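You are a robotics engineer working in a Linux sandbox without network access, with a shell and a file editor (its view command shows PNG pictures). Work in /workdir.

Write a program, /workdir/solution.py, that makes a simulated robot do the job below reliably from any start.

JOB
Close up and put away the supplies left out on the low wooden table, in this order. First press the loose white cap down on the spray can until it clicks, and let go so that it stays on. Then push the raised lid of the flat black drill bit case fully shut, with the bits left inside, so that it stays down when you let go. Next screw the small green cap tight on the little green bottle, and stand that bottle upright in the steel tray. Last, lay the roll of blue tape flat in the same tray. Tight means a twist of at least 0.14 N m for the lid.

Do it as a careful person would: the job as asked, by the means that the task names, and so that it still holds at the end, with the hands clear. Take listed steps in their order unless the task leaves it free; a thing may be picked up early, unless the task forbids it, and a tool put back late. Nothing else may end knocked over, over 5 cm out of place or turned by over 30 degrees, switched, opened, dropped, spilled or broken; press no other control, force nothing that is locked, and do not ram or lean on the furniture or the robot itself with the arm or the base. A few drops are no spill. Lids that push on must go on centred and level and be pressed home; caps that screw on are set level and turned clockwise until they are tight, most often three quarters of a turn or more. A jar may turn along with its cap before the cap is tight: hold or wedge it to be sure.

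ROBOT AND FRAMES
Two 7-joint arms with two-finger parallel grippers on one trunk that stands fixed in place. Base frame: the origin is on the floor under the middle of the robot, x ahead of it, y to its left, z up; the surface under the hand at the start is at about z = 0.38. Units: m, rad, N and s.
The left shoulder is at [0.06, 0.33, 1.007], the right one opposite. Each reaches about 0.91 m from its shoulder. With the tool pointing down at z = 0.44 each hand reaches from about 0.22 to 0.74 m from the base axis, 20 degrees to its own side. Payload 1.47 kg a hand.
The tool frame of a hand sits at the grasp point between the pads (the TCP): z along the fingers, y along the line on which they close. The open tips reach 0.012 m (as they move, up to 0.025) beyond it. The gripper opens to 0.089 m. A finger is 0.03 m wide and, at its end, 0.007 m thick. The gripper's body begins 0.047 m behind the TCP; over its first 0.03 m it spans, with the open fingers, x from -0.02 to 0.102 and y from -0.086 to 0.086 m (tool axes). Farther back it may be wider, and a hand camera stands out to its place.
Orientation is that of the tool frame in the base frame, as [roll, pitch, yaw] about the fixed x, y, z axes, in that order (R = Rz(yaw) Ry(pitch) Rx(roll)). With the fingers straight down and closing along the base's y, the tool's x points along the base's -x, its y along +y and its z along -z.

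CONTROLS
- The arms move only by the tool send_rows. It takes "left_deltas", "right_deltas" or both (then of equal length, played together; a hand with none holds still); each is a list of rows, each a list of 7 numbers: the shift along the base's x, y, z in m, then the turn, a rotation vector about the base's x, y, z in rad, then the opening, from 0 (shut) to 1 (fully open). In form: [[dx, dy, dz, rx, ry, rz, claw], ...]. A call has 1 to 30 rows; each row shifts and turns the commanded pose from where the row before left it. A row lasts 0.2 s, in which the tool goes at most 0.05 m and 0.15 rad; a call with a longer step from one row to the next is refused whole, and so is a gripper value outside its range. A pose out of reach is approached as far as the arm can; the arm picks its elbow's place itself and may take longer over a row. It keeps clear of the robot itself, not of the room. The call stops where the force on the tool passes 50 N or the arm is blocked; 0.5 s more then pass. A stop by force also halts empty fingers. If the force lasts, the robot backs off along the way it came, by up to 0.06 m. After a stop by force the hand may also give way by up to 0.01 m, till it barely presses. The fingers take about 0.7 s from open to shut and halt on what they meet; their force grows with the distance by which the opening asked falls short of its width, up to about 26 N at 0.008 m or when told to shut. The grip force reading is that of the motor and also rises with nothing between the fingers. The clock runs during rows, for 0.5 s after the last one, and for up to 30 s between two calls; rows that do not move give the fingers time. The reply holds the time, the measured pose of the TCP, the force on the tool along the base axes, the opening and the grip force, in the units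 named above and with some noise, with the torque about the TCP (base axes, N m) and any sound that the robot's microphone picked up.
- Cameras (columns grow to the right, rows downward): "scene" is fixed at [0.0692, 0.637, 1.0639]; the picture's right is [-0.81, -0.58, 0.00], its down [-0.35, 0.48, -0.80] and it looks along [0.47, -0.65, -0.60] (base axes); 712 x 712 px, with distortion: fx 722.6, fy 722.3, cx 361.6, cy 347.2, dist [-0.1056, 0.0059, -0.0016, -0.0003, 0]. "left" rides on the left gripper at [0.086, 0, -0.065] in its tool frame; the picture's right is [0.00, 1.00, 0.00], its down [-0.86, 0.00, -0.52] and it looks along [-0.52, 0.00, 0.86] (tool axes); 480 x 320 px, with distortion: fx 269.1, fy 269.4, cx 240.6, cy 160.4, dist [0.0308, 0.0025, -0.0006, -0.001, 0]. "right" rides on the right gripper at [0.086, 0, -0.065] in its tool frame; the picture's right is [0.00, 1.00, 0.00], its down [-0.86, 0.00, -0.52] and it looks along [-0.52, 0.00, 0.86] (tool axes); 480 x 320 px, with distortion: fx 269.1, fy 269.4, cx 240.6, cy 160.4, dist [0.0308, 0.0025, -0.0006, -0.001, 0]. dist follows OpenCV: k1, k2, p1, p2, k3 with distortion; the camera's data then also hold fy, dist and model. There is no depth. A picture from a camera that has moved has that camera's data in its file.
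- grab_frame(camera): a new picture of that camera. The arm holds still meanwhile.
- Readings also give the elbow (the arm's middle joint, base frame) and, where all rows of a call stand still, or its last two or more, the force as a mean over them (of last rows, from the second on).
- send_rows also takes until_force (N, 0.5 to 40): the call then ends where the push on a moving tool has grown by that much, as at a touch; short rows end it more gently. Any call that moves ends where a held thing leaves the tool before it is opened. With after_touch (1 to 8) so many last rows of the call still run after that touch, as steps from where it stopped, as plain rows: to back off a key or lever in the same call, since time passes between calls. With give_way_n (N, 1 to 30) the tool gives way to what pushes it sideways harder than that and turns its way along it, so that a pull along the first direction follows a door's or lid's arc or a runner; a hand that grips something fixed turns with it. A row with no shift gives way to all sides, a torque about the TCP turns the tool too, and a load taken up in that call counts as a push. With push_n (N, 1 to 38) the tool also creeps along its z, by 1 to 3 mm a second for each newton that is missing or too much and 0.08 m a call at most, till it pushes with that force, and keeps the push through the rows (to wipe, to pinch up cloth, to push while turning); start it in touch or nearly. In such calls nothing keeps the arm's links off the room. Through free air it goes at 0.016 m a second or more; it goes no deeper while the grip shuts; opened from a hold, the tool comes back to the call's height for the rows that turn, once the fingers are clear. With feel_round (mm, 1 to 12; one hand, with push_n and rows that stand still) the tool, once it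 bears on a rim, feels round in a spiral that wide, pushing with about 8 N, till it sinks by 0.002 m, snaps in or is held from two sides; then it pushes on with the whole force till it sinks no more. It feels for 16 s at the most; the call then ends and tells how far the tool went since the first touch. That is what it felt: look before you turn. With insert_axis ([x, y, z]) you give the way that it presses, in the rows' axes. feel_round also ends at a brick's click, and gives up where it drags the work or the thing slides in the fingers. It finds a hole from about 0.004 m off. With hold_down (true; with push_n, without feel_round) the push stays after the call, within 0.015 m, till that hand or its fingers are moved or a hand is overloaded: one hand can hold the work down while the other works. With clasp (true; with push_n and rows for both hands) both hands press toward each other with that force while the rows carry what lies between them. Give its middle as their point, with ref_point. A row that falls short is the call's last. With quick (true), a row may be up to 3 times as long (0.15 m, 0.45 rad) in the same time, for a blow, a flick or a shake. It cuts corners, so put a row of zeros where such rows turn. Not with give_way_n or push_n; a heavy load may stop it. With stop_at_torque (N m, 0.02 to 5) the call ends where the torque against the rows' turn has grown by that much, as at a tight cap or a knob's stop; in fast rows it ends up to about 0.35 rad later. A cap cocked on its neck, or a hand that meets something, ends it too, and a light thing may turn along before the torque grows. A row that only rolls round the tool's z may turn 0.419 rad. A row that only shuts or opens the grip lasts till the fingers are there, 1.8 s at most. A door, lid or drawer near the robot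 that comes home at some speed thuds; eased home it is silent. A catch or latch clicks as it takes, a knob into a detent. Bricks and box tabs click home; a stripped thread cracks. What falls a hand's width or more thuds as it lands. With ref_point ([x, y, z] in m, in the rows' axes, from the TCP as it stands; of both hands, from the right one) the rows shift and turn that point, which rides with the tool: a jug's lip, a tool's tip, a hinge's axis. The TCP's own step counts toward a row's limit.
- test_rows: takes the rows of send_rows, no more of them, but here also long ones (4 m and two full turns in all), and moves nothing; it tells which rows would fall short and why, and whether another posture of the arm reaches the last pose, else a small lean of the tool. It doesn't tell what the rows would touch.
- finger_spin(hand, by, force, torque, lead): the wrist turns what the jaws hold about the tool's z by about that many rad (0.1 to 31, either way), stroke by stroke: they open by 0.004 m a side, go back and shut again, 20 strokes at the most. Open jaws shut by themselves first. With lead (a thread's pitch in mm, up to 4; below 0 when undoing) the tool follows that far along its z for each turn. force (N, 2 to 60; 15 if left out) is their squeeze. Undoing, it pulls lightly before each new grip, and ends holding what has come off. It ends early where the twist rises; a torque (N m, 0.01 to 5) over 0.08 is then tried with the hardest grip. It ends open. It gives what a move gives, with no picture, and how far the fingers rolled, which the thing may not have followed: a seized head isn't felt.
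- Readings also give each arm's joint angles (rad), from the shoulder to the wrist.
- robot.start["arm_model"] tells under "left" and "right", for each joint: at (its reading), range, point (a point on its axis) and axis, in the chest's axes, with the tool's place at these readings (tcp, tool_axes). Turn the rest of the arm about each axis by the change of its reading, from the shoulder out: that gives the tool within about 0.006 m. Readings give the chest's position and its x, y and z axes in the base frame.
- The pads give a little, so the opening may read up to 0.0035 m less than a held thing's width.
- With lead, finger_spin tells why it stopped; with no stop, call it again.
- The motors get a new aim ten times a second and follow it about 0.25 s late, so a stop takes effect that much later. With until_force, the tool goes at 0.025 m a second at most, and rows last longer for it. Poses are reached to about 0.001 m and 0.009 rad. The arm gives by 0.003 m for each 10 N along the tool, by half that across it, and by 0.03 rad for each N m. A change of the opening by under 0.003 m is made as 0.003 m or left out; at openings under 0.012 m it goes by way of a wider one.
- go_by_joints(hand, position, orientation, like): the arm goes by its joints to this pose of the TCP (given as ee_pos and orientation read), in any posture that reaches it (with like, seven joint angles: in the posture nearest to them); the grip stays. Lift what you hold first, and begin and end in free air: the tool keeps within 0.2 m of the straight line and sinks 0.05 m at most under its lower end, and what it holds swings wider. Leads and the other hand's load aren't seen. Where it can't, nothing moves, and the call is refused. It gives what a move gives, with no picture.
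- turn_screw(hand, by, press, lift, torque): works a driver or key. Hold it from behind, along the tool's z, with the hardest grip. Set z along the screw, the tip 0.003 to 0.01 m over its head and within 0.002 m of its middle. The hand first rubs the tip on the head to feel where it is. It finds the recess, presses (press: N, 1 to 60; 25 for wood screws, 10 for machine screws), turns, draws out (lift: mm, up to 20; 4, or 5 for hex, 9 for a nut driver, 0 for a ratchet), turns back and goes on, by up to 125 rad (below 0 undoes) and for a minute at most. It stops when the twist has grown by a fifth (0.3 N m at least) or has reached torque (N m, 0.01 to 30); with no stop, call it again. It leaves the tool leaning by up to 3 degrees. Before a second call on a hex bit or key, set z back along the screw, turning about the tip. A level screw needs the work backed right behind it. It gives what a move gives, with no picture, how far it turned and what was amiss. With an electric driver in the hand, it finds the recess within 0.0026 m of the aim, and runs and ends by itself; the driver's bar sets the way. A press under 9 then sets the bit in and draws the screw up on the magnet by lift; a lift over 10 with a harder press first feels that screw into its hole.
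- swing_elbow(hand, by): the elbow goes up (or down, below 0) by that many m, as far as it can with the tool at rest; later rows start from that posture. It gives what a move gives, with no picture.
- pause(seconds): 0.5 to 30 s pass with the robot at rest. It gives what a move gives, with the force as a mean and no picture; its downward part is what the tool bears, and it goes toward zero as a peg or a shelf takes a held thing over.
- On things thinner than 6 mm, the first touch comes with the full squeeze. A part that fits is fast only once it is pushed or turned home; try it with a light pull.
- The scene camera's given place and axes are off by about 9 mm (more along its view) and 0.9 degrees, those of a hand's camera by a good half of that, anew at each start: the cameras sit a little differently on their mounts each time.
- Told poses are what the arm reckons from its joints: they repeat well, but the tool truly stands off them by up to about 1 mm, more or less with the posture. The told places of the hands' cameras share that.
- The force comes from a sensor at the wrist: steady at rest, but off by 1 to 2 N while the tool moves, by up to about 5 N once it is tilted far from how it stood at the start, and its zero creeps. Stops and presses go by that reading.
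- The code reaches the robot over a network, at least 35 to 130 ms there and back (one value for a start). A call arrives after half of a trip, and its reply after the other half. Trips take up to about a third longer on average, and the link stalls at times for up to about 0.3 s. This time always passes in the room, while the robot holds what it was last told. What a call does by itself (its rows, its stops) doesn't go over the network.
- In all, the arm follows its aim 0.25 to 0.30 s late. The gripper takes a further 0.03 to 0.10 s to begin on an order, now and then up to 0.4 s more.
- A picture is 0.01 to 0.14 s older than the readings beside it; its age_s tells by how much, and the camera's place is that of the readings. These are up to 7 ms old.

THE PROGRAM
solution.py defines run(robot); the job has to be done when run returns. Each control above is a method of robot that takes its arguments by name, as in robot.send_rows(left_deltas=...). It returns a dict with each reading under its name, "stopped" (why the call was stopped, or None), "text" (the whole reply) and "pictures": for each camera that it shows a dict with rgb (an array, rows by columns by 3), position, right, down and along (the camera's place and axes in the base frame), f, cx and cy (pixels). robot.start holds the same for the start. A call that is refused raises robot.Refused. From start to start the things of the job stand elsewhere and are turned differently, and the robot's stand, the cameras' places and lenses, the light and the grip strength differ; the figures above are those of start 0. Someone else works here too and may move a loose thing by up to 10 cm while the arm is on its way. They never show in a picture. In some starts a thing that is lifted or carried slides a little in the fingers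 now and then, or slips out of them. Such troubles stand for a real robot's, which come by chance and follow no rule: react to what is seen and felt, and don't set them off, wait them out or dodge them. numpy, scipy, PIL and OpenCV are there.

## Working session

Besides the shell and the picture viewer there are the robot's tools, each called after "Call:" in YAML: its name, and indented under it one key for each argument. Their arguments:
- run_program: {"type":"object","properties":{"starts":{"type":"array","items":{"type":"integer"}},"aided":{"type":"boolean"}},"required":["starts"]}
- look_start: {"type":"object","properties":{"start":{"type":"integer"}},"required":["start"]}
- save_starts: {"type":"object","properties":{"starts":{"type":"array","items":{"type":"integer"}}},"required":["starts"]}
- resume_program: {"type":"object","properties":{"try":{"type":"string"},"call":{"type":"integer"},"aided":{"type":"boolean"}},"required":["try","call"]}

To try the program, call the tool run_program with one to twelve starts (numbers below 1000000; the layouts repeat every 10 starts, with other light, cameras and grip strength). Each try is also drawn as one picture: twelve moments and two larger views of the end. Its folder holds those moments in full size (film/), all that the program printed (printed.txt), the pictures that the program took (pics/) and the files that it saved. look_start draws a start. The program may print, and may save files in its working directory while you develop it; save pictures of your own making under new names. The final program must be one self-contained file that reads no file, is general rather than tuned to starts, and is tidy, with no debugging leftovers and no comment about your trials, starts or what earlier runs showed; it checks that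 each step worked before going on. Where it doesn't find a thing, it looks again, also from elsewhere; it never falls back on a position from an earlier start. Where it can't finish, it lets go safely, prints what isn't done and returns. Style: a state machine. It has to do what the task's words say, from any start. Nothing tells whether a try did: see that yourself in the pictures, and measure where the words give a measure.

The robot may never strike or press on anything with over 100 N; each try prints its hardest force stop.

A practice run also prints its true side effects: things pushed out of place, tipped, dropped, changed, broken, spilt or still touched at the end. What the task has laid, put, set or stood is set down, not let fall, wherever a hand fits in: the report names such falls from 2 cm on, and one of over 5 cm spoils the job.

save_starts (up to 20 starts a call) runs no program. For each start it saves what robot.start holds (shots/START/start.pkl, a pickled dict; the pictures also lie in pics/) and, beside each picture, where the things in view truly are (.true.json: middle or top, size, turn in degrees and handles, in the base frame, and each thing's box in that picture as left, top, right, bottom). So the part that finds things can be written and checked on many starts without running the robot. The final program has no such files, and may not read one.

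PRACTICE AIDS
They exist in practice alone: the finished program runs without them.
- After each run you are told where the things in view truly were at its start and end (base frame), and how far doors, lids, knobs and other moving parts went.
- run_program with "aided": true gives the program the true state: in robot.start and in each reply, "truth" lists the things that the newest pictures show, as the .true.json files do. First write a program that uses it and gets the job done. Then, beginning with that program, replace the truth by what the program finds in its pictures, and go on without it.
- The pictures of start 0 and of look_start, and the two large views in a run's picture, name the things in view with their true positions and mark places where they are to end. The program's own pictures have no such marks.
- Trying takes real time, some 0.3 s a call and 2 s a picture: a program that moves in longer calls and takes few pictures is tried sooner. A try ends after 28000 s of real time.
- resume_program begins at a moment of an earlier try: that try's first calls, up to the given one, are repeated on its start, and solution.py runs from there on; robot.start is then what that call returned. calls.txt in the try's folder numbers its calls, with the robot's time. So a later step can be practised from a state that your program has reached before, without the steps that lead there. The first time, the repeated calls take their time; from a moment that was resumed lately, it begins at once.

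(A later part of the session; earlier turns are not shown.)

```bash
cd /workdir/dev && cat t9.py; grep -n -A22 "fetch white cap" /tmp/mock4.txt | head -40 | cut -c1-170; OMP_NUM_THREADS=1 python3 t9.py 4 | head -40 | cut -c1-200
```

```text
import sys; seed=int(sys.argv[1]); sys.argv=['x']
import mock, numpy as np
S=mock.S
old=S.Job.can_return
def cr(self,arm,path):
    r=old(self,arm,path)
    if not r:
        back=[S.moved(path[-1], up=max(0.0, S.TRAVEL - path[-1][2])), self.room.parking[arm.side]]
        tr=arm.chain.follow(arm.joints,S.sampled([arm.aim,*path,*back],.01),-1)
        t2,links=arm.trail(arm.joints,[arm.aim,*path,*back],self.room)
        o=self.other(arm)
        print('CR',arm.side,path[-1],None if tr is None else (arm.chain.margins(tr).min(0).round(2),tr[-1].round(2)),t2 is None,None if t2 is None else S.link_gap(links,o.chain.links(o.joints)).min(),file=sys.stderr)
        if tr is not None and t2 is None:
            L=np.array([arm.chain.links(j) for j in tr])[:,:-2]; print([(round(b.distance(L).min()-S.LINK_RADIUS,3).item(),b.distance(L).min(0).argmin().item()) for b in self.room.blocks()][:3],file=sys.stderr)
    return r
S.Job.can_return=cr
print(mock.one(seed))
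31:fetch white cap
32-    try white cap right cost 1.68 [ 0.28  -0.12   0.418 -2.1    0.3  ]
33-    r 44.4 [0.28, -0.12, 0.64] yaw -2.10 tilt 0.30 F [0, 0, 0] Tz 0 o 0.0888 q [0.4, 0.6, 0.3, 2.5, -0.6, 0.5, 0.2] 
34-    r 45.7 [0.28, -0.12, 0.488] yaw -2.10 tilt 0.30 F [0, 0, 0] Tz 0 o 0.0888 q [0.6, 1.1, 0.0, 2.2, -0.8, 0.2, 0.4] 
35-    r 49.2 [0.28, -0.12, 0.418] yaw -2.10 tilt 0.30 F [0, 0, 0] Tz 0 o 0.0888 q [0.7, 1.3, 0.0, 2.0, -0.8, 0.2, 0.4] 
36-    r 49.9 [0.28, -0.12, 0.418] yaw -2.10 tilt 0.30 F [0, 0, 0] Tz 0 o 0.066 q [0.7, 1.3, 0.0, 2.0, -0.8, 0.2, 0.4] 
37-    r 50.8 [0.28, -0.12, 0.443] yaw -2.10 tilt 0.30 F [0, 0, 0] Tz 0 o 0.066 q [0.6, 1.2, 0.0, 2.0, -0.8, 0.2, 0.4] 
38-fit white cap
39-    in hand white cap change [-0.  0. -0.] tilt 0
40-    try spray can right cost 1.10 [ 0.568 -0.135  0.565 -0.9    0.3  ]
41-    try spray can right cost 1.16 [ 0.568 -0.135  0.565 -0.3    0.3  ]
42-    try spray can right cost 5.64 [ 0.568 -0.135  0.565  0.15   0.3  ]
43-  setback: no clear way to the spray can
44-recover
45-    l 51.5 [0.39, 0.34, 0.78] yaw 0.58 tilt 0.00 F [0, 0, 0] Tz 0 o 0.0888 q [-0.4, -0.1, 0.4, 2.8, 0.1, 0.4, -2.6] 
46-    in hand white cap change [-0.  0. -0.] tilt 0
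47-    try place for the white cap right cost 0.85 [ 0.42  -0.115  0.418 -0.9    0.3  ]
48-    r 52.2 [0.28, -0.12, 0.463] yaw -2.10 tilt 0.30 F [0, 0, 0] Tz 0 o 0.066 q [0.6, 1.2, 0.0, 2.1, -0.8, 0.2, 0.4] 
49-    r 54.9 [0.42, -0.115, 0.463] yaw -0.90 tilt 0.30 F [0, 0, 0] Tz 0 o 0.066 q [0.7, 1.2, -0.1, 1.8, -1.3, 0.2, -0.3] 
50-    r 55.6 [0.42, -0.115, 0.448] yaw -0.90 tilt 0.30 F [0, 0, 0] Tz 0 o 0.066 q [0.7, 1.3, -0.1, 1.8, -1.3, 0.2, -0.3] 
51-    truth white cap [np.float64(0.4200000762939453), np.float64(-0.11500000953674318), np.float64(0.43550000000000016)] tilt 0
52-    in hand white cap change [-0.  0.  0.] tilt 0
53-    r 57.5 [0.42, -0.115, 0.418] yaw -0.90 tilt 0.30 F [0, 0, 0] Tz 0 o 0.066 q [0.7, 1.4, -0.1, 1.7, -1.3, 0.2, -0.3] stopped
--
91:fetch white cap
92-    try white cap right cost 1.60 [ 0.42  -0.115  0.418 -0.75   0.3  ]
93-    r 107.0 [0.42, -0.115, 0.64] yaw -0.75 tilt 0.30 F [0, 0, 0] Tz 0 o 0.0888 q [0.6, 0.6, -0.0, 2.3, -1.1, 0.3, -0.7] 
94-    r 108.3 [0.42, -0.115, 0.488] yaw -0.75 tilt 0.30 F [0, 0, 0] Tz 0 o 0.0888 q [0.8, 1.2, -0.2, 1.9, -1.4, 0.1, -0.4] 
95-    r 111.8 [0.42, -0.115, 0.418] yaw -0.75 tilt 0.30 F [0, 0, 0] Tz 0 o 0.0888 q [0.8, 1.4, -0.2, 1.7, -1.4, 0.1, -0.3] 
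96-    r 112.5 [0.42, -0.115, 0.418] yaw -0.75 tilt 0.30 F [0, 0, np.float64(9.43689570931383e-14)] Tz 0 o 0.066 q [0.8, 1.4, -0.2, 1.7, -1.4, 0.1, -0.3] 
97-    r 113.4 [0.42, -0.115, 0.443] yaw -0.75 tilt 0.30 F [0, 0, 0] Tz 0 o 0.066 q [0.8, 1.3, -0.2, 1.8, -1.4, 0.1, -0.3] 
98-fit white cap
99-    in hand white cap change [-0.  0.  0.] tilt 0
100-    try spray can right cost 0.96 [ 0.568 -0.135  0.565 -0.75   0.3  ]
101-    try spray can right cost 1.00 [ 0.568 -0.135  0.565 -0.3    0.3  ]
102-    try spray can right cost 1.99 [ 0.568 -0.135  0.565 -1.2    0.3  ]
103-    try spray can right cost 5.48 [ 0.568 -0.135  0.565  0.15   0.3  ]
104-  setback: no clear way to the spray can
105-recover
106-    l 114.1 [0.39, 0.34, 0.78] yaw 0.58 tilt 0.00 F [0, 0, 0] Tz 0 o 0.0888 q [-0.4, -0.1, 0.4, 2.8, 0.1, 0.4, -2.6] 
4 FAIL t=242 calls=130 cpu=41 0.16 0.16 0.16 0.52 1.68 1.10 1.16 5.64 0.85 0.16 0.16 0.16 0.52 1.60 0.96 1.00 1.99 5.48 0.70 0.16 0.16 0.16 0.52 1.60 0.96 1.00 1.99 5.48 0.70 0.16 0.16 0.16 0.52 1.60 CR right [ 0.568 -0.135  0.565 -0.9    0.3  ] (array([2.24, 0.81, 2.07, 0.42, 1.98, 1.84, 0.35]), array([-0.81, -0.07,  0.99,  2.74,  0.15,  0.45, -2.7 ])) True None
[(0.107, 6), (-0.005, 12), (0.161, 12)]
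CR right [ 0.568 -0.135  0.565 -0.9    0.3  ] (array([2.23, 0.81, 2.07, 0.42, 1.97, 1.84, 0.35]), array([-0.81, -0.07,  0.99,  2.74,  0.15,  0.45, -2.7 ])) True None
[(0.107, 6), (-0.005, 12), (0.161, 12)]
CR right [ 0.568 -0.135  0.565 -0.9    0.3  ] (array([2.25, 0.81, 2.08, 0.42, 1.98, 1.84, 0.36]), array([-0.79, -0.07,  0.97,  2.74,  0.15,  0.45, -2.7 ])) True None
[(0.107, 6), (-0.005, 12), (0.161, 12)]
CR right [ 0.568 -0.135  0.565 -0.9    0.3  ] (array([2.22, 0.81, 2.05, 0.42, 1.97, 1.84, 0.35]), array([-0.82, -0.08,  1.  ,  2.74,  0.16,  0.45, -2.7 ])) True None
[(0.107, 6), (-0.005, 12), (0.161, 12)]
CR right [ 0.568 -0.135  0.565 -0.9    0.3  ] (array([2.23, 0.81, 2.06, 0.42, 1.97, 1.84, 0.35]), array([-0.82, -0.07,  1.  ,  2.74,  0.15,  0.45, -2.7 ])) True None
[(0.107, 6), (-0.005, 12), (0.161, 12)]
CR right [ 0.568 -0.135  0.565 -0.3    0.3  ] (array([2.26, 0.81, 2.09, 0.42, 1.67, 1.84, 0.36]), array([-0.79, -0.07,  0.97,  2.74,  0.15,  0.45, -2.7 ])) True None
[(0.107, 6), (-0.016, 12), (0.161, 12)]
CR right [ 0.568 -0.135  0.565 -0.3    0.3  ] (array([2.25, 0.81, 2.09, 0.42, 1.67, 1.84, 0.36]), array([-0.79, -0.07,  0.97,  2.74,  0.15,  0.45, -2.7 ])) True None
[(0.107, 6), (-0.016, 12), (0.161, 12)]
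CR right [ 0.568 -0.135  0.565 -0.3    0.3  ] (array([2.28, 0.81, 2.11, 0.42, 1.69, 1.84, 0.36]), array([-0.77, -0.07,  0.95,  2.74,  0.14,  0.45, -2.69])) True None
[(0.107, 6), (-0.016, 12), (0.161, 12)]
CR right [ 0.568 -0.135  0.565 -0.3    0.3  ] (array([2.24, 0.81, 2.07, 0.42, 1.67, 1.84, 0.35]), array([-0.8 , -0.07,  0.98,  2.74,  0.15,  0.45, -2.7 ])) True None
[(0.107, 6), (-0.016, 12), (0.161, 12)]
CR right [ 0.568 -0.135  0.565 -0.3    0.3  ] (array([2.25, 0.81, 2.08, 0.42, 1.67, 1.84, 0.36]), array([-0.8 , -0.07,  0.98,  2.74,  0.15,  0.45, -2.7 ])) True None
[(0.107, 6), (-0.016, 12), (0.161, 12)]
CR right [ 0.568 -0.135  0.565  0.15   0.3  ] (array([2.3 , 0.81, 2.13, 0.42, 1.53, 1.76, 0.37]), array([-0.75, -0.07,  0.92,  2.74,  0.13,  0.45, -2.69])) True None
[(0.107, 6), (-0.036, 12), (0.161, 12)]
CR right [ 0.568 -0.135  0.565  0.15   0.3  ] (array([2.29, 0.81, 2.13, 0.42, 1.52, 1.76, 0.37]), array([-0.75, -0.07,  0.93,  2.74,  0.14,  0.45, -2.69])) True None
[(0.107, 6), (-0.036, 12), (0.161, 12)]
CR right [ 0.568 -0.135  0.565  0.15   0.3  ] (array([2.33, 0.81, 2.16, 0.42, 1.55, 1.74, 0.37]), array([-0.72, -0.07,  0.9 ,  2.74,  0.13,  0.45, -2.68])) True None
[(0.107, 6), (-0.036, 12), (0.161, 12)]
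CR right [ 0.568 -0.135  0.565  0.15   0.3  ] (array([2.28, 0.81, 2.11, 0.42, 1.51, 1.77, 0.36]), array([-0.77, -0.07,  0.95,  2.74,  0.14,  0.45, -2.69])) True None
[(0.107, 6), (-0.036, 12), (0.161, 12)]
CR right [ 0.568 -0.135  0.565  0.15   0.3  ] (array([2.26, 0.81, 2.1 , 0.42, 1.5 , 1.78, 0.36]), array([-0.78, -0.07,  0.96,  2.74,  0.14,  0.45, -2.69])) True None
[(0.107, 6), (-0.036, 12), (0.161, 12)]
CR right [ 0.568 -0.135  0.565 -0.75   0.3  ] (array([2.29, 0.74, 2.36, 0.42, 1.67, 1.74, 0.4 ]), array([-0.53, -0.06,  0.7 ,  2.74,  0.09,  0.45, -2.65])) True None
[(0.189, 5), (-0.001, 12), (0.118, 12)]
CR right [ 0.568 -0.135  0.565 -0.75   0.3  ] (array([2.29, 0.74, 2.36, 0.42, 1.67, 1.74, 0.4 ]), array([-0.53, -0.06,  0.7 ,  2.74,  0.09,  0.45, -2.65])) True None
[(0.189, 5), (-0.001, 12), (0.118, 12)]
CR right [ 0.568 -0.135  0.565 -0.75   0.3  ] (array([2.29, 0.74, 2.36, 0.42, 1.67, 1.74, 0.4 ]), array([-0.53, -0.06,  0.7 ,  2.74,  0.09,  0.45, -2.65])) True None
[(0.189, 5), (-0.001, 12), (0.118, 12)]
CR right [ 0.568 -0.135  0.565 -0.75   0.3  ] (array([2.29, 0.74, 2.36, 0.42, 1.67, 1.74, 0.4 ]), array([-0.53, -0.06,  0.69,  2.74,  0.09,  0.45, -2.65])) True None
[(0.189, 5), (-0.001, 12), (0.118, 12)]
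CR right [ 0.568 -0.135  0.565 -0.75   0.3  ] (array([2.29, 0.74, 2.37, 0.42, 1.67, 1.74, 0.4 ]), array([-0.51, -0.05,  0.68,  2.74,  0.08,  0.45, -2.65])) True None
[(0.189, 5), (-0.001, 12), (0.118, 12)]
CR right [ 0.568 -0.135  0.565 -0.75   0.3  ] (array([2.29, 0.74, 2.36, 0.42, 1.67, 1.74, 0.4 ]), array([-0.53, -0.06,  0.69,  2.74,  0.09,  0.45, -2.65])) True None
[(0.189, 5), (-0.001, 12), (0.118, 12)]
CR right [ 0.568 -0.135  0.565 -0.75   0.3  ] (array([2.29, 0.74, 2.37, 0.42, 1.67, 1.74, 0.4 ]), array([-0.51, -0.05,  0.68,  2.74,  0.08,  0.45, -2.65])) True None
[(0.189, 5), (-0.001, 12), (0.118, 12)]
CR right [ 0.568 -0.135  0.565 -0.75   0.3  ] (array([2.29, 0.74, 2.37, 0.42, 1.67, 1.74, 0.4 ]), array([-0.51, -0.05,  0.68,  2.74,  0.08,  0.45, -2.65])) True None
[(0.189, 5), (-0.001, 12), (0.118, 12)]
CR right [ 0.568 -0.135  0.565 -0.3    0.3  ] (array([2.29, 0.74, 2.31, 0.42, 1.67, 1.74, 0.39]), array([-0.57, -0.06,  0.74,  2.74,  0.09,  0.45, -2.66])) True None
[(0.189, 5), (-0.014, 12), (0.118, 12)]
CR right [ 0.568 -0.135  0.565 -0.3    0.3  ] (array([2.29, 0.74, 2.31, 0.42, 1.67, 1.74, 0.39]), array([-0.57, -0.06,  0.74,  2.74,  0.1 ,  0.45, -2.66])) True None
[(0.189, 5), (-0.014, 12), (0.118, 12)]
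CR right [ 0.568 -0.135  0.565 -0.3    0.3  ] (array([2.29, 0.74, 2.32, 0.42, 1.67, 1.74, 0.4 ]), array([-0.57, -0.06,  0.74,  2.74,  0.09,  0.45, -2.66])) True None
[(0.189, 5), (-0.013, 12), (0.118, 12)]
CR right [ 0.568 -0.135  0.565 -0.3    0.3  ] (array([2.29, 0.74, 2.31, 0.42, 1.67, 1.74, 0.39]), array([-0.57, -0.06,  0.74,  2.74,  0.09,  0.45, -2.66])) True None
[(0.189, 5), (-0.014, 12), (0.118, 12)]
CR right [ 0.568 -0.135  0.565 -0.3    0.3  ] (array([2.29, 0.74, 2.32, 0.42, 1.67, 1.74, 0.4 ]), array([-0.56, -0.06,  0.73,  2.74,  0.09,  0.45, -2.66])) True None
[(0.189, 5), (-0.013, 12), (0.118, 12)]
CR right [ 0.568 -0.135  0.565 -0.3    0.3  ] (array([2.29, 0.74, 2.31, 0.42, 1.67, 1.74, 0.4 ]), array([-0.57, -0.06,  0.74,  2.74,  0.09,  0.45, -2.66])) True None
[(0.189, 5), (-0.014, 12), (0.118, 12)]
CR right [ 0.568 -0.135  0.565 -0.3    0.3  ] (array([2.29, 0.74, 2.33, 0.42, 1.67, 1.74, 0.4 ]), array([-0.56, -0.06,  0.72,  2.74,  0.09,  0.45, -2.66])) True None
[(0.189, 5), (-0.013, 12), (0.118, 12)]
CR right [ 0.568 -0.135  0.565 -0.3    0.3  ] (array([2.29, 0.74, 2.33, 0.42, 1.67, 1.74, 0.4 ]), array([-0.56, -0.06,  0.73,  2.74,  0.09,  0.45, -2.66])) True None
[(0.189, 5), (-0.013, 12), (0.118, 12)]
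CR right [ 0.568 -0.135  0.565 -1.2    0.3  ] (array([2.29, 0.74, 2.4 , 0.42, 1.67, 1.74, 0.41]), array([-0.49, -0.05,  0.65,  2.74,  0.08,  0.45, -2.65])) True None
[(0.189, 5), (0.0, 12), (0.118, 12)]
CR right [ 0.568 -0.135  0.565 -1.2    0.3  ] (array([2.29, 0.74, 2.4 , 0.42, 1.67, 1.74, 0.41]), array([-0.49, -0.05,  0.65,  2.74,  0.08,  0.45, -2.65])) True None
[(0.189, 5), (0.0, 12), (0.118, 12)]
CR right [ 0.568 -0.135  0.565 -1.2    0.3  ] (array([2.29, 0.74, 2.4 , 0.42, 1.67, 1.74, 0.41]), array([-0.49, -0.05,  0.65,  2.74,  0.08,  0.45, -2.65])) True None
[(0.189, 5), (0.0, 12), (0.118, 12)]
CR right [ 0.568 -0.135  0.565 -1.2    0.3  ] (array([2.29, 0.74, 2.4 , 0.42, 1.67, 1.74, 0.41]), array([-0.48, -0.05,  0.65,  2.74,  0.08,  0.45, -2.65])) True None
[(0.189, 5), (0.0, 12), (0.118, 12)]
CR right [ 0.568 -0.135  0.565 -1.2    0.3  ] (array([2.29, 0.74, 2.42, 0.42, 1.67, 1.74, 0.41]), array([-0.47, -0.05,  0.63,  2.74,  0.08,  0.45, -2.65])) True None
[(0.189, 5), (0.001, 12), (0.118, 12)]
CR right [ 0.568 -0.135  0.565 -1.2    0.3  ] (array([2.29, 0.74, 2.4 , 0.42, 1.67, 1.74, 0.41]), array([-0.49, -0.05,  0.65,  2.74,  0.08,  0.45, -2.65])) True None
[(0.189, 5), (0.0, 12), (0.118, 12)]
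CR right [ 0.568 -0.135  0.565 -1.2    0.3  ] (array([2.29, 0.74, 2.42, 0.42, 1.67, 1.74, 0.41]), array([-0.47, -0.05,  0.63,  2.74,  0.08,  0.45, -2.65])) True None
[(0.189, 5), (0.001, 12), (0.118, 12)]
CR right [ 0.568 -0.135  0.565 -1.2    0.3  ] (array([2.29, 0.74, 2.42, 0.42, 1.67, 1.74, 0.41]), array([-0.46, -0.05,  0.63,  2.74,  0.08,  0.45, -2.65])) True None
[(0.189, 5), (0.001, 12), (0.118, 12)]
CR right [ 0.568 -0.135  0.565  0.15   0.3  ] (array([2.29, 0.74, 2.27, 0.42, 1.67, 1.64, 0.39]), array([-0.61, -0.06,  0.78,  2.74,  0.1 ,  0.45, -2.67])) True None
[(0.189, 5), (-0.035, 12), (0.118, 12)]
CR right [ 0.568 -0.135  0.565  0.15   0.3  ] (array([2.29, 0.74, 2.26, 0.42, 1.67, 1.65, 0.39]), array([-0.62, -0.06,  0.79,  2.74,  0.1 ,  0.45, -2.67])) True None
[(0.189, 5), (-0.035, 12), (0.118, 12)]
CR right [ 0.568 -0.135  0.565  0.15   0.3  ] (array([2.29, 0.74, 2.28, 0.42, 1.63, 1.64, 0.39]), array([-0.6 , -0.06,  0.77,  2.74,  0.1 ,  0.45, -2.66])) True None
[(0.189, 5), (-0.035, 12), (0.118, 12)]
CR right [ 0.568 -0.135  0.565  0.15   0.3  ] (array([2.29, 0.74, 2.26, 0.42, 1.67, 1.65, 0.39]), array([-0.62, -0.06,  0.79,  2.74,  0.1 ,  0.45, -2.67])) True None
[(0.189, 5), (-0.035, 12), (0.118, 12)]
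CR right [ 0.568 -0.135  0.565  0.15   0.3  ] (array([2.29, 0.74, 2.27, 0.42, 1.67, 1.64, 0.39]), array([-0.61, -0.06,  0.78,  2.74,  0.1 ,  0.45, -2.67])) True None
[(0.189, 5), (-0.035, 12), (0.118, 12)]
CR right [ 0.568 -0.135  0.565  0.15   0.3  ] (array([2.29, 0.74, 2.27, 0.42, 1.67, 1.64, 0.39]), array([-0.61, -0.06,  0.78,  2.74,  0.1 ,  0.45, -2.66])) True None
[(0.189, 5), (-0.035, 12), (0.118, 12)]
CR right [ 0.568 -0.135  0.565  0.15   0.3  ] (array([2.29, 0.74, 2.28, 0.42, 1.67, 1.63, 0.39]), array([-0.6 , -0.06,  0.77,  2.74,  0.1 ,  0.45, -2.66])) True None
[(0.189, 5), (-0.035, 12), (0.118, 12)]
CR right [ 0.568 -0.135  0.565  0.15   0.3  ] (array([2.29, 0.74, 2.27, 0.42, 1.67, 1.64, 0.39]), array([-0.61, -0.06,  0.78,  2.74,  0.1 ,  0.45, -2.67])) True None
[(0.189, 5), (-0.035, 12), (0.118, 12)]
CR right [ 0.568 -0.135  0.565 -0.75   0.3  ] (array([2.29, 0.74, 2.36, 0.42, 1.67, 1.74, 0.4 ]), array([-0.53, -0.06,  0.7 ,  2.74,  0.09,  0.45, -2.65])) True None
[(0.189, 5), (-0.001, 12), (0.118, 12)]
CR right [ 0.568 -0.135  0.565 -0.75   0.3  ] (array([2.29, 0.74, 2.36, 0.42, 1.67, 1.74, 0.4 ]), array([-0.53, -0.06,  0.7 ,  2.74,  0.09,  0.45, -2.65])) True None
[(0.189, 5), (-0.001, 12), (0.118, 12)]
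CR right [ 0.568 -0.135  0.565 -0.75   0.3  ] (array([2.29, 0.74, 2.36, 0.42, 1.67, 1.74, 0.4 ]), array([-0.53, -0.06,  0.7 ,  2.74,  0.09,  0.45, -2.65])) True None
[(0.189, 5), (-0.001, 12), (0.118, 12)]
CR right [ 0.568 -0.135  0.565 -0.75   0.3  ] (array([2.29, 0.74, 2.36, 0.42, 1.67, 1.74, 0.4 ]), array([-0.53, -0.06,  0.69,  2.74,  0.09,  0.45, -2.65])) True None
[(0.189, 5), (-0.001, 12), (0.118, 12)]
CR right [ 0.568 -0.135  0.565 -0.75   0.3  ] (array([2.29, 0.74, 2.37, 0.42, 1.67, 1.74, 0.4 ]), array([-0.51, -0.05,  0.68,  2.74,  0.08,  0.45, -2.65])) True None
[(0.189, 5), (-0.001, 12), (0.118, 12)]
CR right [ 0.568 -0.135  0.565 -0.75   0.3  ] (array([2.29, 0.74, 2.36, 0.42, 1.67, 1.74, 0.4 ]), array([-0.53, -0.06,  0.69,  2.74,  0.09,  0.45, -2.65])) True None
[(0.189, 5), (-0.001, 12), (0.118, 12)]
CR right [ 0.568 -0.135  0.565 -0.75   0.3  ] (array([2.29, 0.74, 2.37, 0.42, 1.67, 1.74, 0.4 ]), array([-0.51, -0.05,  0.68,  2.74,  0.08,  0.45, -2.65])) True None
[(0.189, 5), (-0.001, 12), (0.118, 12)]
CR right [ 0.568 -0.135  0.565 -0.75   0.3  ] (array([2.29, 0.74, 2.37, 0.42, 1.67, 1.74, 0.4 ]), array([-0.51, -0.05,  0.68,  2.74,  0.08,  0.45, -2.65])) True None
[(0.189, 5), (-0.001, 12), (0.118, 12)]
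CR right [ 0.568 -0.135  0.565 -0.3    0.3  ] (array([2.29, 0.74, 2.31, 0.42, 1.67, 1.74, 0.39]), array([-0.57, -0.06,  0.74,  2.74,  0.09,  0.45, -2.66])) True None
[(0.189, 5), (-0.014, 12), (0.118, 12)]
CR right [ 0.568 -0.135  0.565 -0.3    0.3  ] (array([2.29, 0.74, 2.31, 0.42, 1.67, 1.74, 0.39]), array([-0.57, -0.06,  0.74,  2.74,  0.1 ,  0.45, -2.66])) True None
[(0.189, 5), (-0.014, 12), (0.118, 12)]
CR right [ 0.568 -0.135  0.565 -0.3    0.3  ] (array([2.29, 0.74, 2.32, 0.42, 1.67, 1.74, 0.4 ]), array([-0.57, -0.06,  0.74,  2.74,  0.09,  0.45, -2.66])) True None
[(0.189, 5), (-0.013, 12), (0.118, 12)]
CR right [ 0.568 -0.135  0.565 -0.3    0.3  ] (array([2.29, 0.74, 2.31, 0.42, 1.67, 1.74, 0.39]), array([-0.57, -0.06,  0.74,  2.74,  0.09,  0.45, -2.66])) True None
[(0.189, 5), (-0.014, 12), (0.118, 12)]
CR right [ 0.568 -0.135  0.565 -0.3    0.3  ] (array([2.29, 0.74, 2.32, 0.42, 1.67, 1.74, 0.4 ]), array([-0.56, -0.06,  0.73,  2.74,  0.09,  0.45, -2.66])) True None
[(0.189, 5), (-0.013, 12), (0.118, 12)]
CR right [ 0.568 -0.135  0.565 -0.3    0.3  ] (array([2.29, 0.74, 2.31, 0.42, 1.67, 1.74, 0.4 ]), array([-0.57, -0.06,  0.74,  2.74,  0.09,  0.45, -2.66])) True None
[(0.189, 5), (-0.014, 12), (0.118, 12)]
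CR right [ 0.568 -0.135  0.565 -0.3    0.3  ] (array([2.29, 0.74, 2.33, 0.42, 1.67, 1.74, 0.4 ]), array([-0.56, -0.06,  0.72,  2.74,  0.09,  0.45, -2.66])) True None
[(0.189, 5), (-0.013, 12), (0.118, 12)]
CR right [ 0.568 -0.135  0.565 -0.3    0.3  ] (array([2.29, 0.74, 2.33, 0.42, 1.67, 1.74, 0.4 ]), array([-0.56, -0.06,  0.73,  2.74,  0.09,  0.45, -2.66])) True None
[(0.189, 5), (-0.013, 12), (0.118, 12)]
CR right [ 0.568 -0.135  0.565 -1.2    0.3  ] (array([2.29, 0.74, 2.4 , 0.42, 1.67, 1.74, 0.41]), array([-0.49, -0.05,  0.65,  2.74,  0.08,  0.45, -2.65])) True None
[(0.189, 5), (0.0, 12), (0.118, 12)]
CR right [ 0.568 -0.135  0.565 -1.2    0.3  ] (array([2.29, 0.74, 2.4 , 0.42, 1.67, 1.74, 0.41]), array([-0.49, -0.05,  0.65,  2.74,  0.08,  0.45, -2.65])) True None
[(0.189, 5), (0.0, 12), (0.118, 12)]
CR right [ 0.568 -0.135  0.565 -1.2    0.3  ] (array([2.29, 0.74, 2.4 , 0.42, 1.67, 1.74, 0.41]), array([-0.49, -0.05,  0.65,  2.74,  0.08,  0.45, -2.65])) True None
[(0.189, 5), (0.0, 12), (0.118, 12)]
CR right [ 0.568 -0.135  0.565 -1.2    0.3  ] (array([2.29, 0.74, 2.4 , 0.42, 1.67, 1.74, 0.41]), array([-0.48, -0.05,  0.65,  2.74,  0.08,  0.45, -2.65])) True None
[(0.189, 5), (0.0, 12), (0.118, 12)]
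CR right [ 0.568 -0.135  0.565 -1.2    0.3  ] (array([2.29, 0.74, 2.42, 0.42, 1.67, 1.74, 0.41]), array([-0.47, -0.05,  0.63,  2.74,  0.08,  0.45, -2.65])) True None
[(0.189, 5), (0.001, 12), (0.118, 12)]
CR right [ 0.568 -0.135  0.565 -1.2    0.3  ] (array([2.29, 0.74, 2.4 , 0.42, 1.67, 1.74, 0.41]), array([-0.49, -0.05,  0.65,  2.74,  0.08,  0.45, -2.65])) True None
[(0.189, 5), (0.0, 12), (0.118, 12)]
CR right [ 0.568 -0.135  0.565 -1.2    0.3  ] (array([2.29, 0.74, 2.42, 0.42, 1.67, 1.74, 0.41]), array([-0.47, -0.05,  0.63,  2.74,  0.08,  0.45, -2.65])) True None
[(0.189, 5), (0.001, 12), (0.118, 12)]
CR right [ 0.568 -0.135  0.565 -1.2    0.3  ] (array([2.29, 0.74, 2.42, 0.42, 1.67, 1.74, 0.41]), array([-0.46, -0.05,  0.63,  2.74,  0.08,  0.45, -2.65])) True None
[(0.189, 5), (0.001, 12), (0.118, 12)]
CR right [ 0.568 -0.135  0.565  0.15   0.3  ] (array([2.29, 0.74, 2.27, 0.42, 1.67, 1.64, 0.39]), array([-0.61, -0.06,  0.78,  2.74,  0.1 ,  0.45, -2.67])) True None
[(0.189, 5), (-0.035, 12), (0.118, 12)]
CR right [ 0.568 -0.135  0.565  0.15   0.3  ] (array([2.29, 0.74, 2.26, 0.42, 1.67, 1.65, 0.39]), array([-0.62, -0.06,  0.79,  2.74,  0.1 ,  0.45, -2.67])) True None
[(0.189, 5), (-0.035, 12), (0.118, 12)]
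CR right [ 0.568 -0.135  0.565  0.15   0.3  ] (array([2.29, 0.74, 2.28, 0.42, 1.63, 1.64, 0.39]), array([-0.6 , -0.06,  0.77,  2.74,  0.1 ,  0.45, -2.66])) True None
[(0.189, 5), (-0.035, 12), (0.118, 12)]
CR right [ 0.568 -0.135  0.565  0.15   0.3  ] (array([2.29, 0.74, 2.26, 0.42, 1.67, 1.65, 0.39]), array([-0.62, -0.06,  0.79,  2.74,  0.1 ,  0.45, -2.67])) True None
[(0.189, 5), (-0.035, 12), (0.118, 12)]
CR right [ 0.568 -0.135  0.565  0.15   0.3  ] (array([2.29, 0.74, 2.27, 0.42, 1.67, 1.64, 0.39]), array([-0.61, -0.06,  0.78,  2.74,  0.1 ,  0.45, -2.67])) True None
[(0.189, 5), (-0.035, 12), (0.118, 12)]
CR right [ 0.568 -0.135  0.565  0.15   0.3  ] (array([2.29, 0.74, 2.27, 0.42, 1.67, 1.64, 0.39]), array([-0.61, -0.06,  0.78,  2.74,  0.1 ,  0.45, -2.66])) True None
[(0.189, 5), (-0.035, 12), (0.118, 12)]
CR right [ 0.568 -0.135  0.565  0.15   0.3  ] (array([2.29, 0.74, 2.28, 0.42, 1.67, 1.63, 0.39]), array([-0.6 , -0.06,  0.77,  2.74,  0.1 ,  0.45, -2.66])) True None
[(0.189, 5), (-0.035, 12), (0.118, 12)]
CR right [ 0.568 -0.135  0.565  0.15   0.3  ] (array([2.29, 0.74, 2.27, 0.42, 1.67, 1.64, 0.39]), array([-0.61, -0.06,  0.78,  2.74,  0.1 ,  0.45, -2.67])) True None
[(0.189, 5), (-0.035, 12), (0.118, 12)]
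CR right [ 0.568 -0.135  0.565 -0.75   0.3  ] (array([2.29, 0.74, 2.36, 0.42, 1.67, 1.74, 0.4 ]), array([-0.53, -0.06,  0.7 ,  2.74,  0.09,  0.45, -2.65])) True None
[(0.189, 5), (-0.001, 12), (0.118, 12)]
CR right [ 0.568 -0.135  0.565 -0.75   0.3  ] (array([2.29, 0.74, 2.36, 0.42, 1.67, 1.74, 0.4 ]), array([-0.53, -0.06,  0.7 ,  2.74,  0.09,  0.45, -2.65])) True None
[(0.189, 5), (-0.001, 12), (0.118, 12)]
CR right [ 0.568 -0.135  0.565 -0.75   0.3  ] (array([2.29, 0.74, 2.36, 0.42, 1.67, 1.74, 0.4 ]), array([-0.53, -0.06,  0.7 ,  2.74,  0.09,  0.45, -2.65])) True None
[(0.189, 5), (-0.001, 12), (0.118, 12)]
CR right [ 0.568 -0.135  0.565 -0.75   0.3  ] (array([2.29, 0.74, 2.36, 0.42, 1.67, 1.74, 0.4 ]), array([-0.53, -0.06,  0.69,  2.74,  0.09,  0.45, -2.65])) True None
[(0.189, 5), (-0.001, 12), (0.118, 12)]
CR right [ 0.568 -0.135  0.565 -0.75   0.3  ] (array([2.29, 0.74, 2.37, 0.42, 1.67, 1.74, 0.4 ]), array([-0.51, -0.05,  0.68,  2.74,  0.08,  0.45, -2.65])) True None
[(0.189, 5), (-0.001, 12), (0.118, 12)]
CR right [ 0.568 -0.135  0.565 -0.75   0.3  ] (array([2.29, 0.74, 2.36, 0.42, 1.67, 1.74, 0.4 ]), array([-0.53, -0.06,  0.69,  2.74,  0.09,  0.45, -2.65])) True None
[(0.189, 5), (-0.001, 12), (0.118, 12)]
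CR right [ 0.568 -0.135  0.565 -0.75   0.3  ] (array([2.29, 0.74, 2.37, 0.42, 1.67, 1.74, 0.4 ]), array([-0.51, -0.05,  0.68,  2.74,  0.08,  0.45, -2.65])) True None
[(0.189, 5), (-0.001, 12), (0.118, 12)]
CR right [ 0.568 -0.135  0.565 -0.75   0.3  ] (array([2.29, 0.74, 2.37, 0.42, 1.67, 1.74, 0.4 ]), array([-0.51, -0.05,  0.68,  2.74,  0.08,  0.45, -2.65])) True None
[(0.189, 5), (-0.001, 12), (0.118, 12)]
CR right [ 0.568 -0.135  0.565 -0.3    0.3  ] (array([2.29, 0.74, 2.31, 0.42, 1.67, 1.74, 0.39]), array([-0.57, -0.06,  0.74,  2.74,  0.09,  0.45, -2.66])) True None
[(0.189, 5), (-0.014, 12), (0.118, 12)]
CR right [ 0.568 -0.135  0.565 -0.3    0.3  ] (array([2.29, 0.74, 2.31, 0.42, 1.67, 1.74, 0.39]), array([-0.57, -0.06,  0.74,  2.74,  0.1 ,  0.45, -2.66])) True None
[(0.189, 5), (-0.014, 12), (0.118, 12)]
CR right [ 0.568 -0.135  0.565 -0.3    0.3  ] (array([2.29, 0.74, 2.32, 0.42, 1.67, 1.74, 0.4 ]), array([-0.57, -0.06,  0.74,  2.74,  0.09,  0.45, -2.66])) True None
[(0.189, 5), (-0.013, 12), (0.118, 12)]
CR right [ 0.568 -0.135  0.565 -0.3    0.3  ] (array([2.29, 0.74, 2.31, 0.42, 1.67, 1.74, 0.39]), array([-0.57, -0.06,  0.74,  2.74,  0.09,  0.45, -2.66])) True None
[(0.189, 5), (-0.014, 12), (0.118, 12)]
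CR right [ 0.568 -0.135  0.565 -0.3    0.3  ] (array([2.29, 0.74, 2.32, 0.42, 1.67, 1.74, 0.4 ]), array([-0.56, -0.06,  0.73,  2.74,  0.09,  0.45, -2.66])) True None
[(0.189, 5), (-0.013, 12), (0.118, 12)]
CR right [ 0.568 -0.135  0.565 -0.3    0.3  ] (array([2.29, 0.74, 2.31, 0.42, 1.67, 1.74, 0.4 ]), array([-0.57, -0.06,  0.74,  2.74,  0.09,  0.45, -2.66])) True None
[(0.189, 5), (-0.014, 12), (0.118, 12)]
CR right [ 0.568 -0.135  0.565 -0.3    0.3  ] (array([2.29, 0.74, 2.33, 0.42, 1.67, 1.74, 0.4 ]), array([-0.56, -0.06,  0.72,  2.74,  0.09,  0.45, -2.66])) True None
[(0.189, 5), (-0.013, 12), (0.118, 12)]
CR right [ 0.568 -0.135  0.565 -0.3    0.3  ] (array([2.29, 0.74, 2.33, 0.42, 1.67, 1.74, 0.4 ]), array([-0.56, -0.06,  0.73,  2.74,  0.09,  0.45, -2.66])) True None
[(0.189, 5), (-0.013, 12), (0.118, 12)]
CR right [ 0.568 -0.135  0.565 -1.2    0.3  ] (array([2.29, 0.74, 2.4 , 0.42, 1.67, 1.74, 0.41]), array([-0.49, -0.05,  0.65,  2.74,  0.08,  0.45, -2.65])) True None
[(0.189, 5), (0.0, 12), (0.118, 12)]
CR right [ 0.568 -0.135  0.565 -1.2    0.3  ] (array([2.29, 0.74, 2.4 , 0.42, 1.67, 1.74, 0.41]), array([-0.49, -0.05,  0.65,  2.74,  0.08,  0.45, -2.65])) True None
[(0.189, 5), (0.0, 12), (0.118, 12)]
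CR right [ 0.568 -0.135  0.565 -1.2    0.3  ] (array([2.29, 0.74, 2.4 , 0.42, 1.67, 1.74, 0.41]), array([-0.49, -0.05,  0.65,  2.74,  0.08,  0.45, -2.65])) True None
[(0.189, 5), (0.0, 12), (0.118, 12)]
CR right [ 0.568 -0.135  0.565 -1.2    0.3  ] (array([2.29, 0.74, 2.4 , 0.42, 1.67, 1.74, 0.41]), array([-0.48, -0.05,  0.65,  2.74,  0.08,  0.45, -2.65])) True None
[(0.189, 5), (0.0, 12), (0.118, 12)]
CR right [ 0.568 -0.135  0.565 -1.2    0.3  ] (array([2.29, 0.74, 2.42, 0.42, 1.67, 1.74, 0.41]), array([-0.47, -0.05,  0.63,  2.74,  0.08,  0.45, -2.65])) True None
[(0.189, 5), (0.001, 12), (0.118, 12)]
CR right [ 0.568 -0.135  0.565 -1.2    0.3  ] (array([2.29, 0.74, 2.4 , 0.42, 1.67, 1.74, 0.41]), array([-0.49, -0.05,  0.65,  2.74,  0.08,  0.45, -2.65])) True None
[(0.189, 5), (0.0, 12), (0.118, 12)]
CR right [ 0.568 -0.135  0.565 -1.2    0.3  ] (array([2.29, 0.74, 2.42, 0.42, 1.67, 1.74, 0.41]), array([-0.47, -0.05,  0.63,  2.74,  0.08,  0.45, -2.65])) True None
[(0.189, 5), (0.001, 12), (0.118, 12)]
CR right [ 0.568 -0.135  0.565 -1.2    0.3  ] (array([2.29, 0.74, 2.42, 0.42, 1.67, 1.74, 0.41]), array([-0.46, -0.05,  0.63,  2.74,  0.08,  0.45, -2.65])) True None
[(0.189, 5), (0.001, 12), (0.118, 12)]
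CR right [ 0.568 -0.135  0.565  0.15   0.3  ] (array([2.29, 0.74, 2.27, 0.42, 1.67, 1.64, 0.39]), array([-0.61, -0.06,  0.78,  2.74,  0.1 ,  0.45, -2.67])) True None
[(0.189, 5), (-0.035, 12), (0.118, 12)]
CR right [ 0.568 -0.135  0.565  0.15   0.3  ] (array([2.29, 0.74, 2.26, 0.42, 1.67, 1.65, 0.39]), array([-0.62, -0.06,  0.79,  2.74,  0.1 ,  0.45, -2.67])) True None
[(0.189, 5), (-0.035, 12), (0.118, 12)]
CR right [ 0.568 -0.135  0.565  0.15   0.3  ] (array([2.29, 0.74, 2.28, 0.42, 1.63, 1.64, 0.39]), array([-0.6 , -0.06,  0.77,  2.74,  0.1 ,  0.45, -2.66])) True None
[(0.189, 5), (-0.035, 12), (0.118, 12)]
CR right [ 0.568 -0.135  0.565  0.15   0.3  ] (array([2.29, 0.74, 2.26, 0.42, 1.67, 1.65, 0.39]), array([-0.62, -0.06,  0.79,  2.74,  0.1 ,  0.45, -2.67])) True None
[(0.189, 5), (-0.035, 12), (0.118, 12)]
CR right [ 0.568 -0.135  0.565  0.15   0.3  ] (array([2.29, 0.74, 2.27, 0.42, 1.67, 1.64, 0.39]), array([-0.61, -0.06,  0.78,  2.74,  0.1 ,  0.45, -2.67])) True None
[(0.189, 5), (-0.035, 12), (0.118, 12)]
CR right [ 0.568 -0.135  0.565  0.15   0.3  ] (array([2.29, 0.74, 2.27, 0.42, 1.67, 1.64, 0.39]), array([-0.61, -0.06,  0.78,  2.74,  0.1 ,  0.45, -2.66])) True None
[(0.189, 5), (-0.035, 12), (0.118, 12)]
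CR right [ 0.568 -0.135  0.565  0.15   0.3  ] (array([2.29, 0.74, 2.28, 0.42, 1.67, 1.63, 0.39]), array([-0.6 , -0.06,  0.77,  2.74,  0.1 ,  0.45, -2.66])) True None
[(0.189, 5), (-0.035, 12), (0.118, 12)]
CR right [ 0.568 -0.135  0.565  0.15   0.3  ] (array([2.29, 0.74, 2.27, 0.42, 1.67, 1.64, 0.39]), array([-0.61, -0.06,  0.78,  2.74,  0.1 ,  0.45, -2.67])) True None
[(0.189, 5), (-0.035, 12), (0.118, 12)]
```

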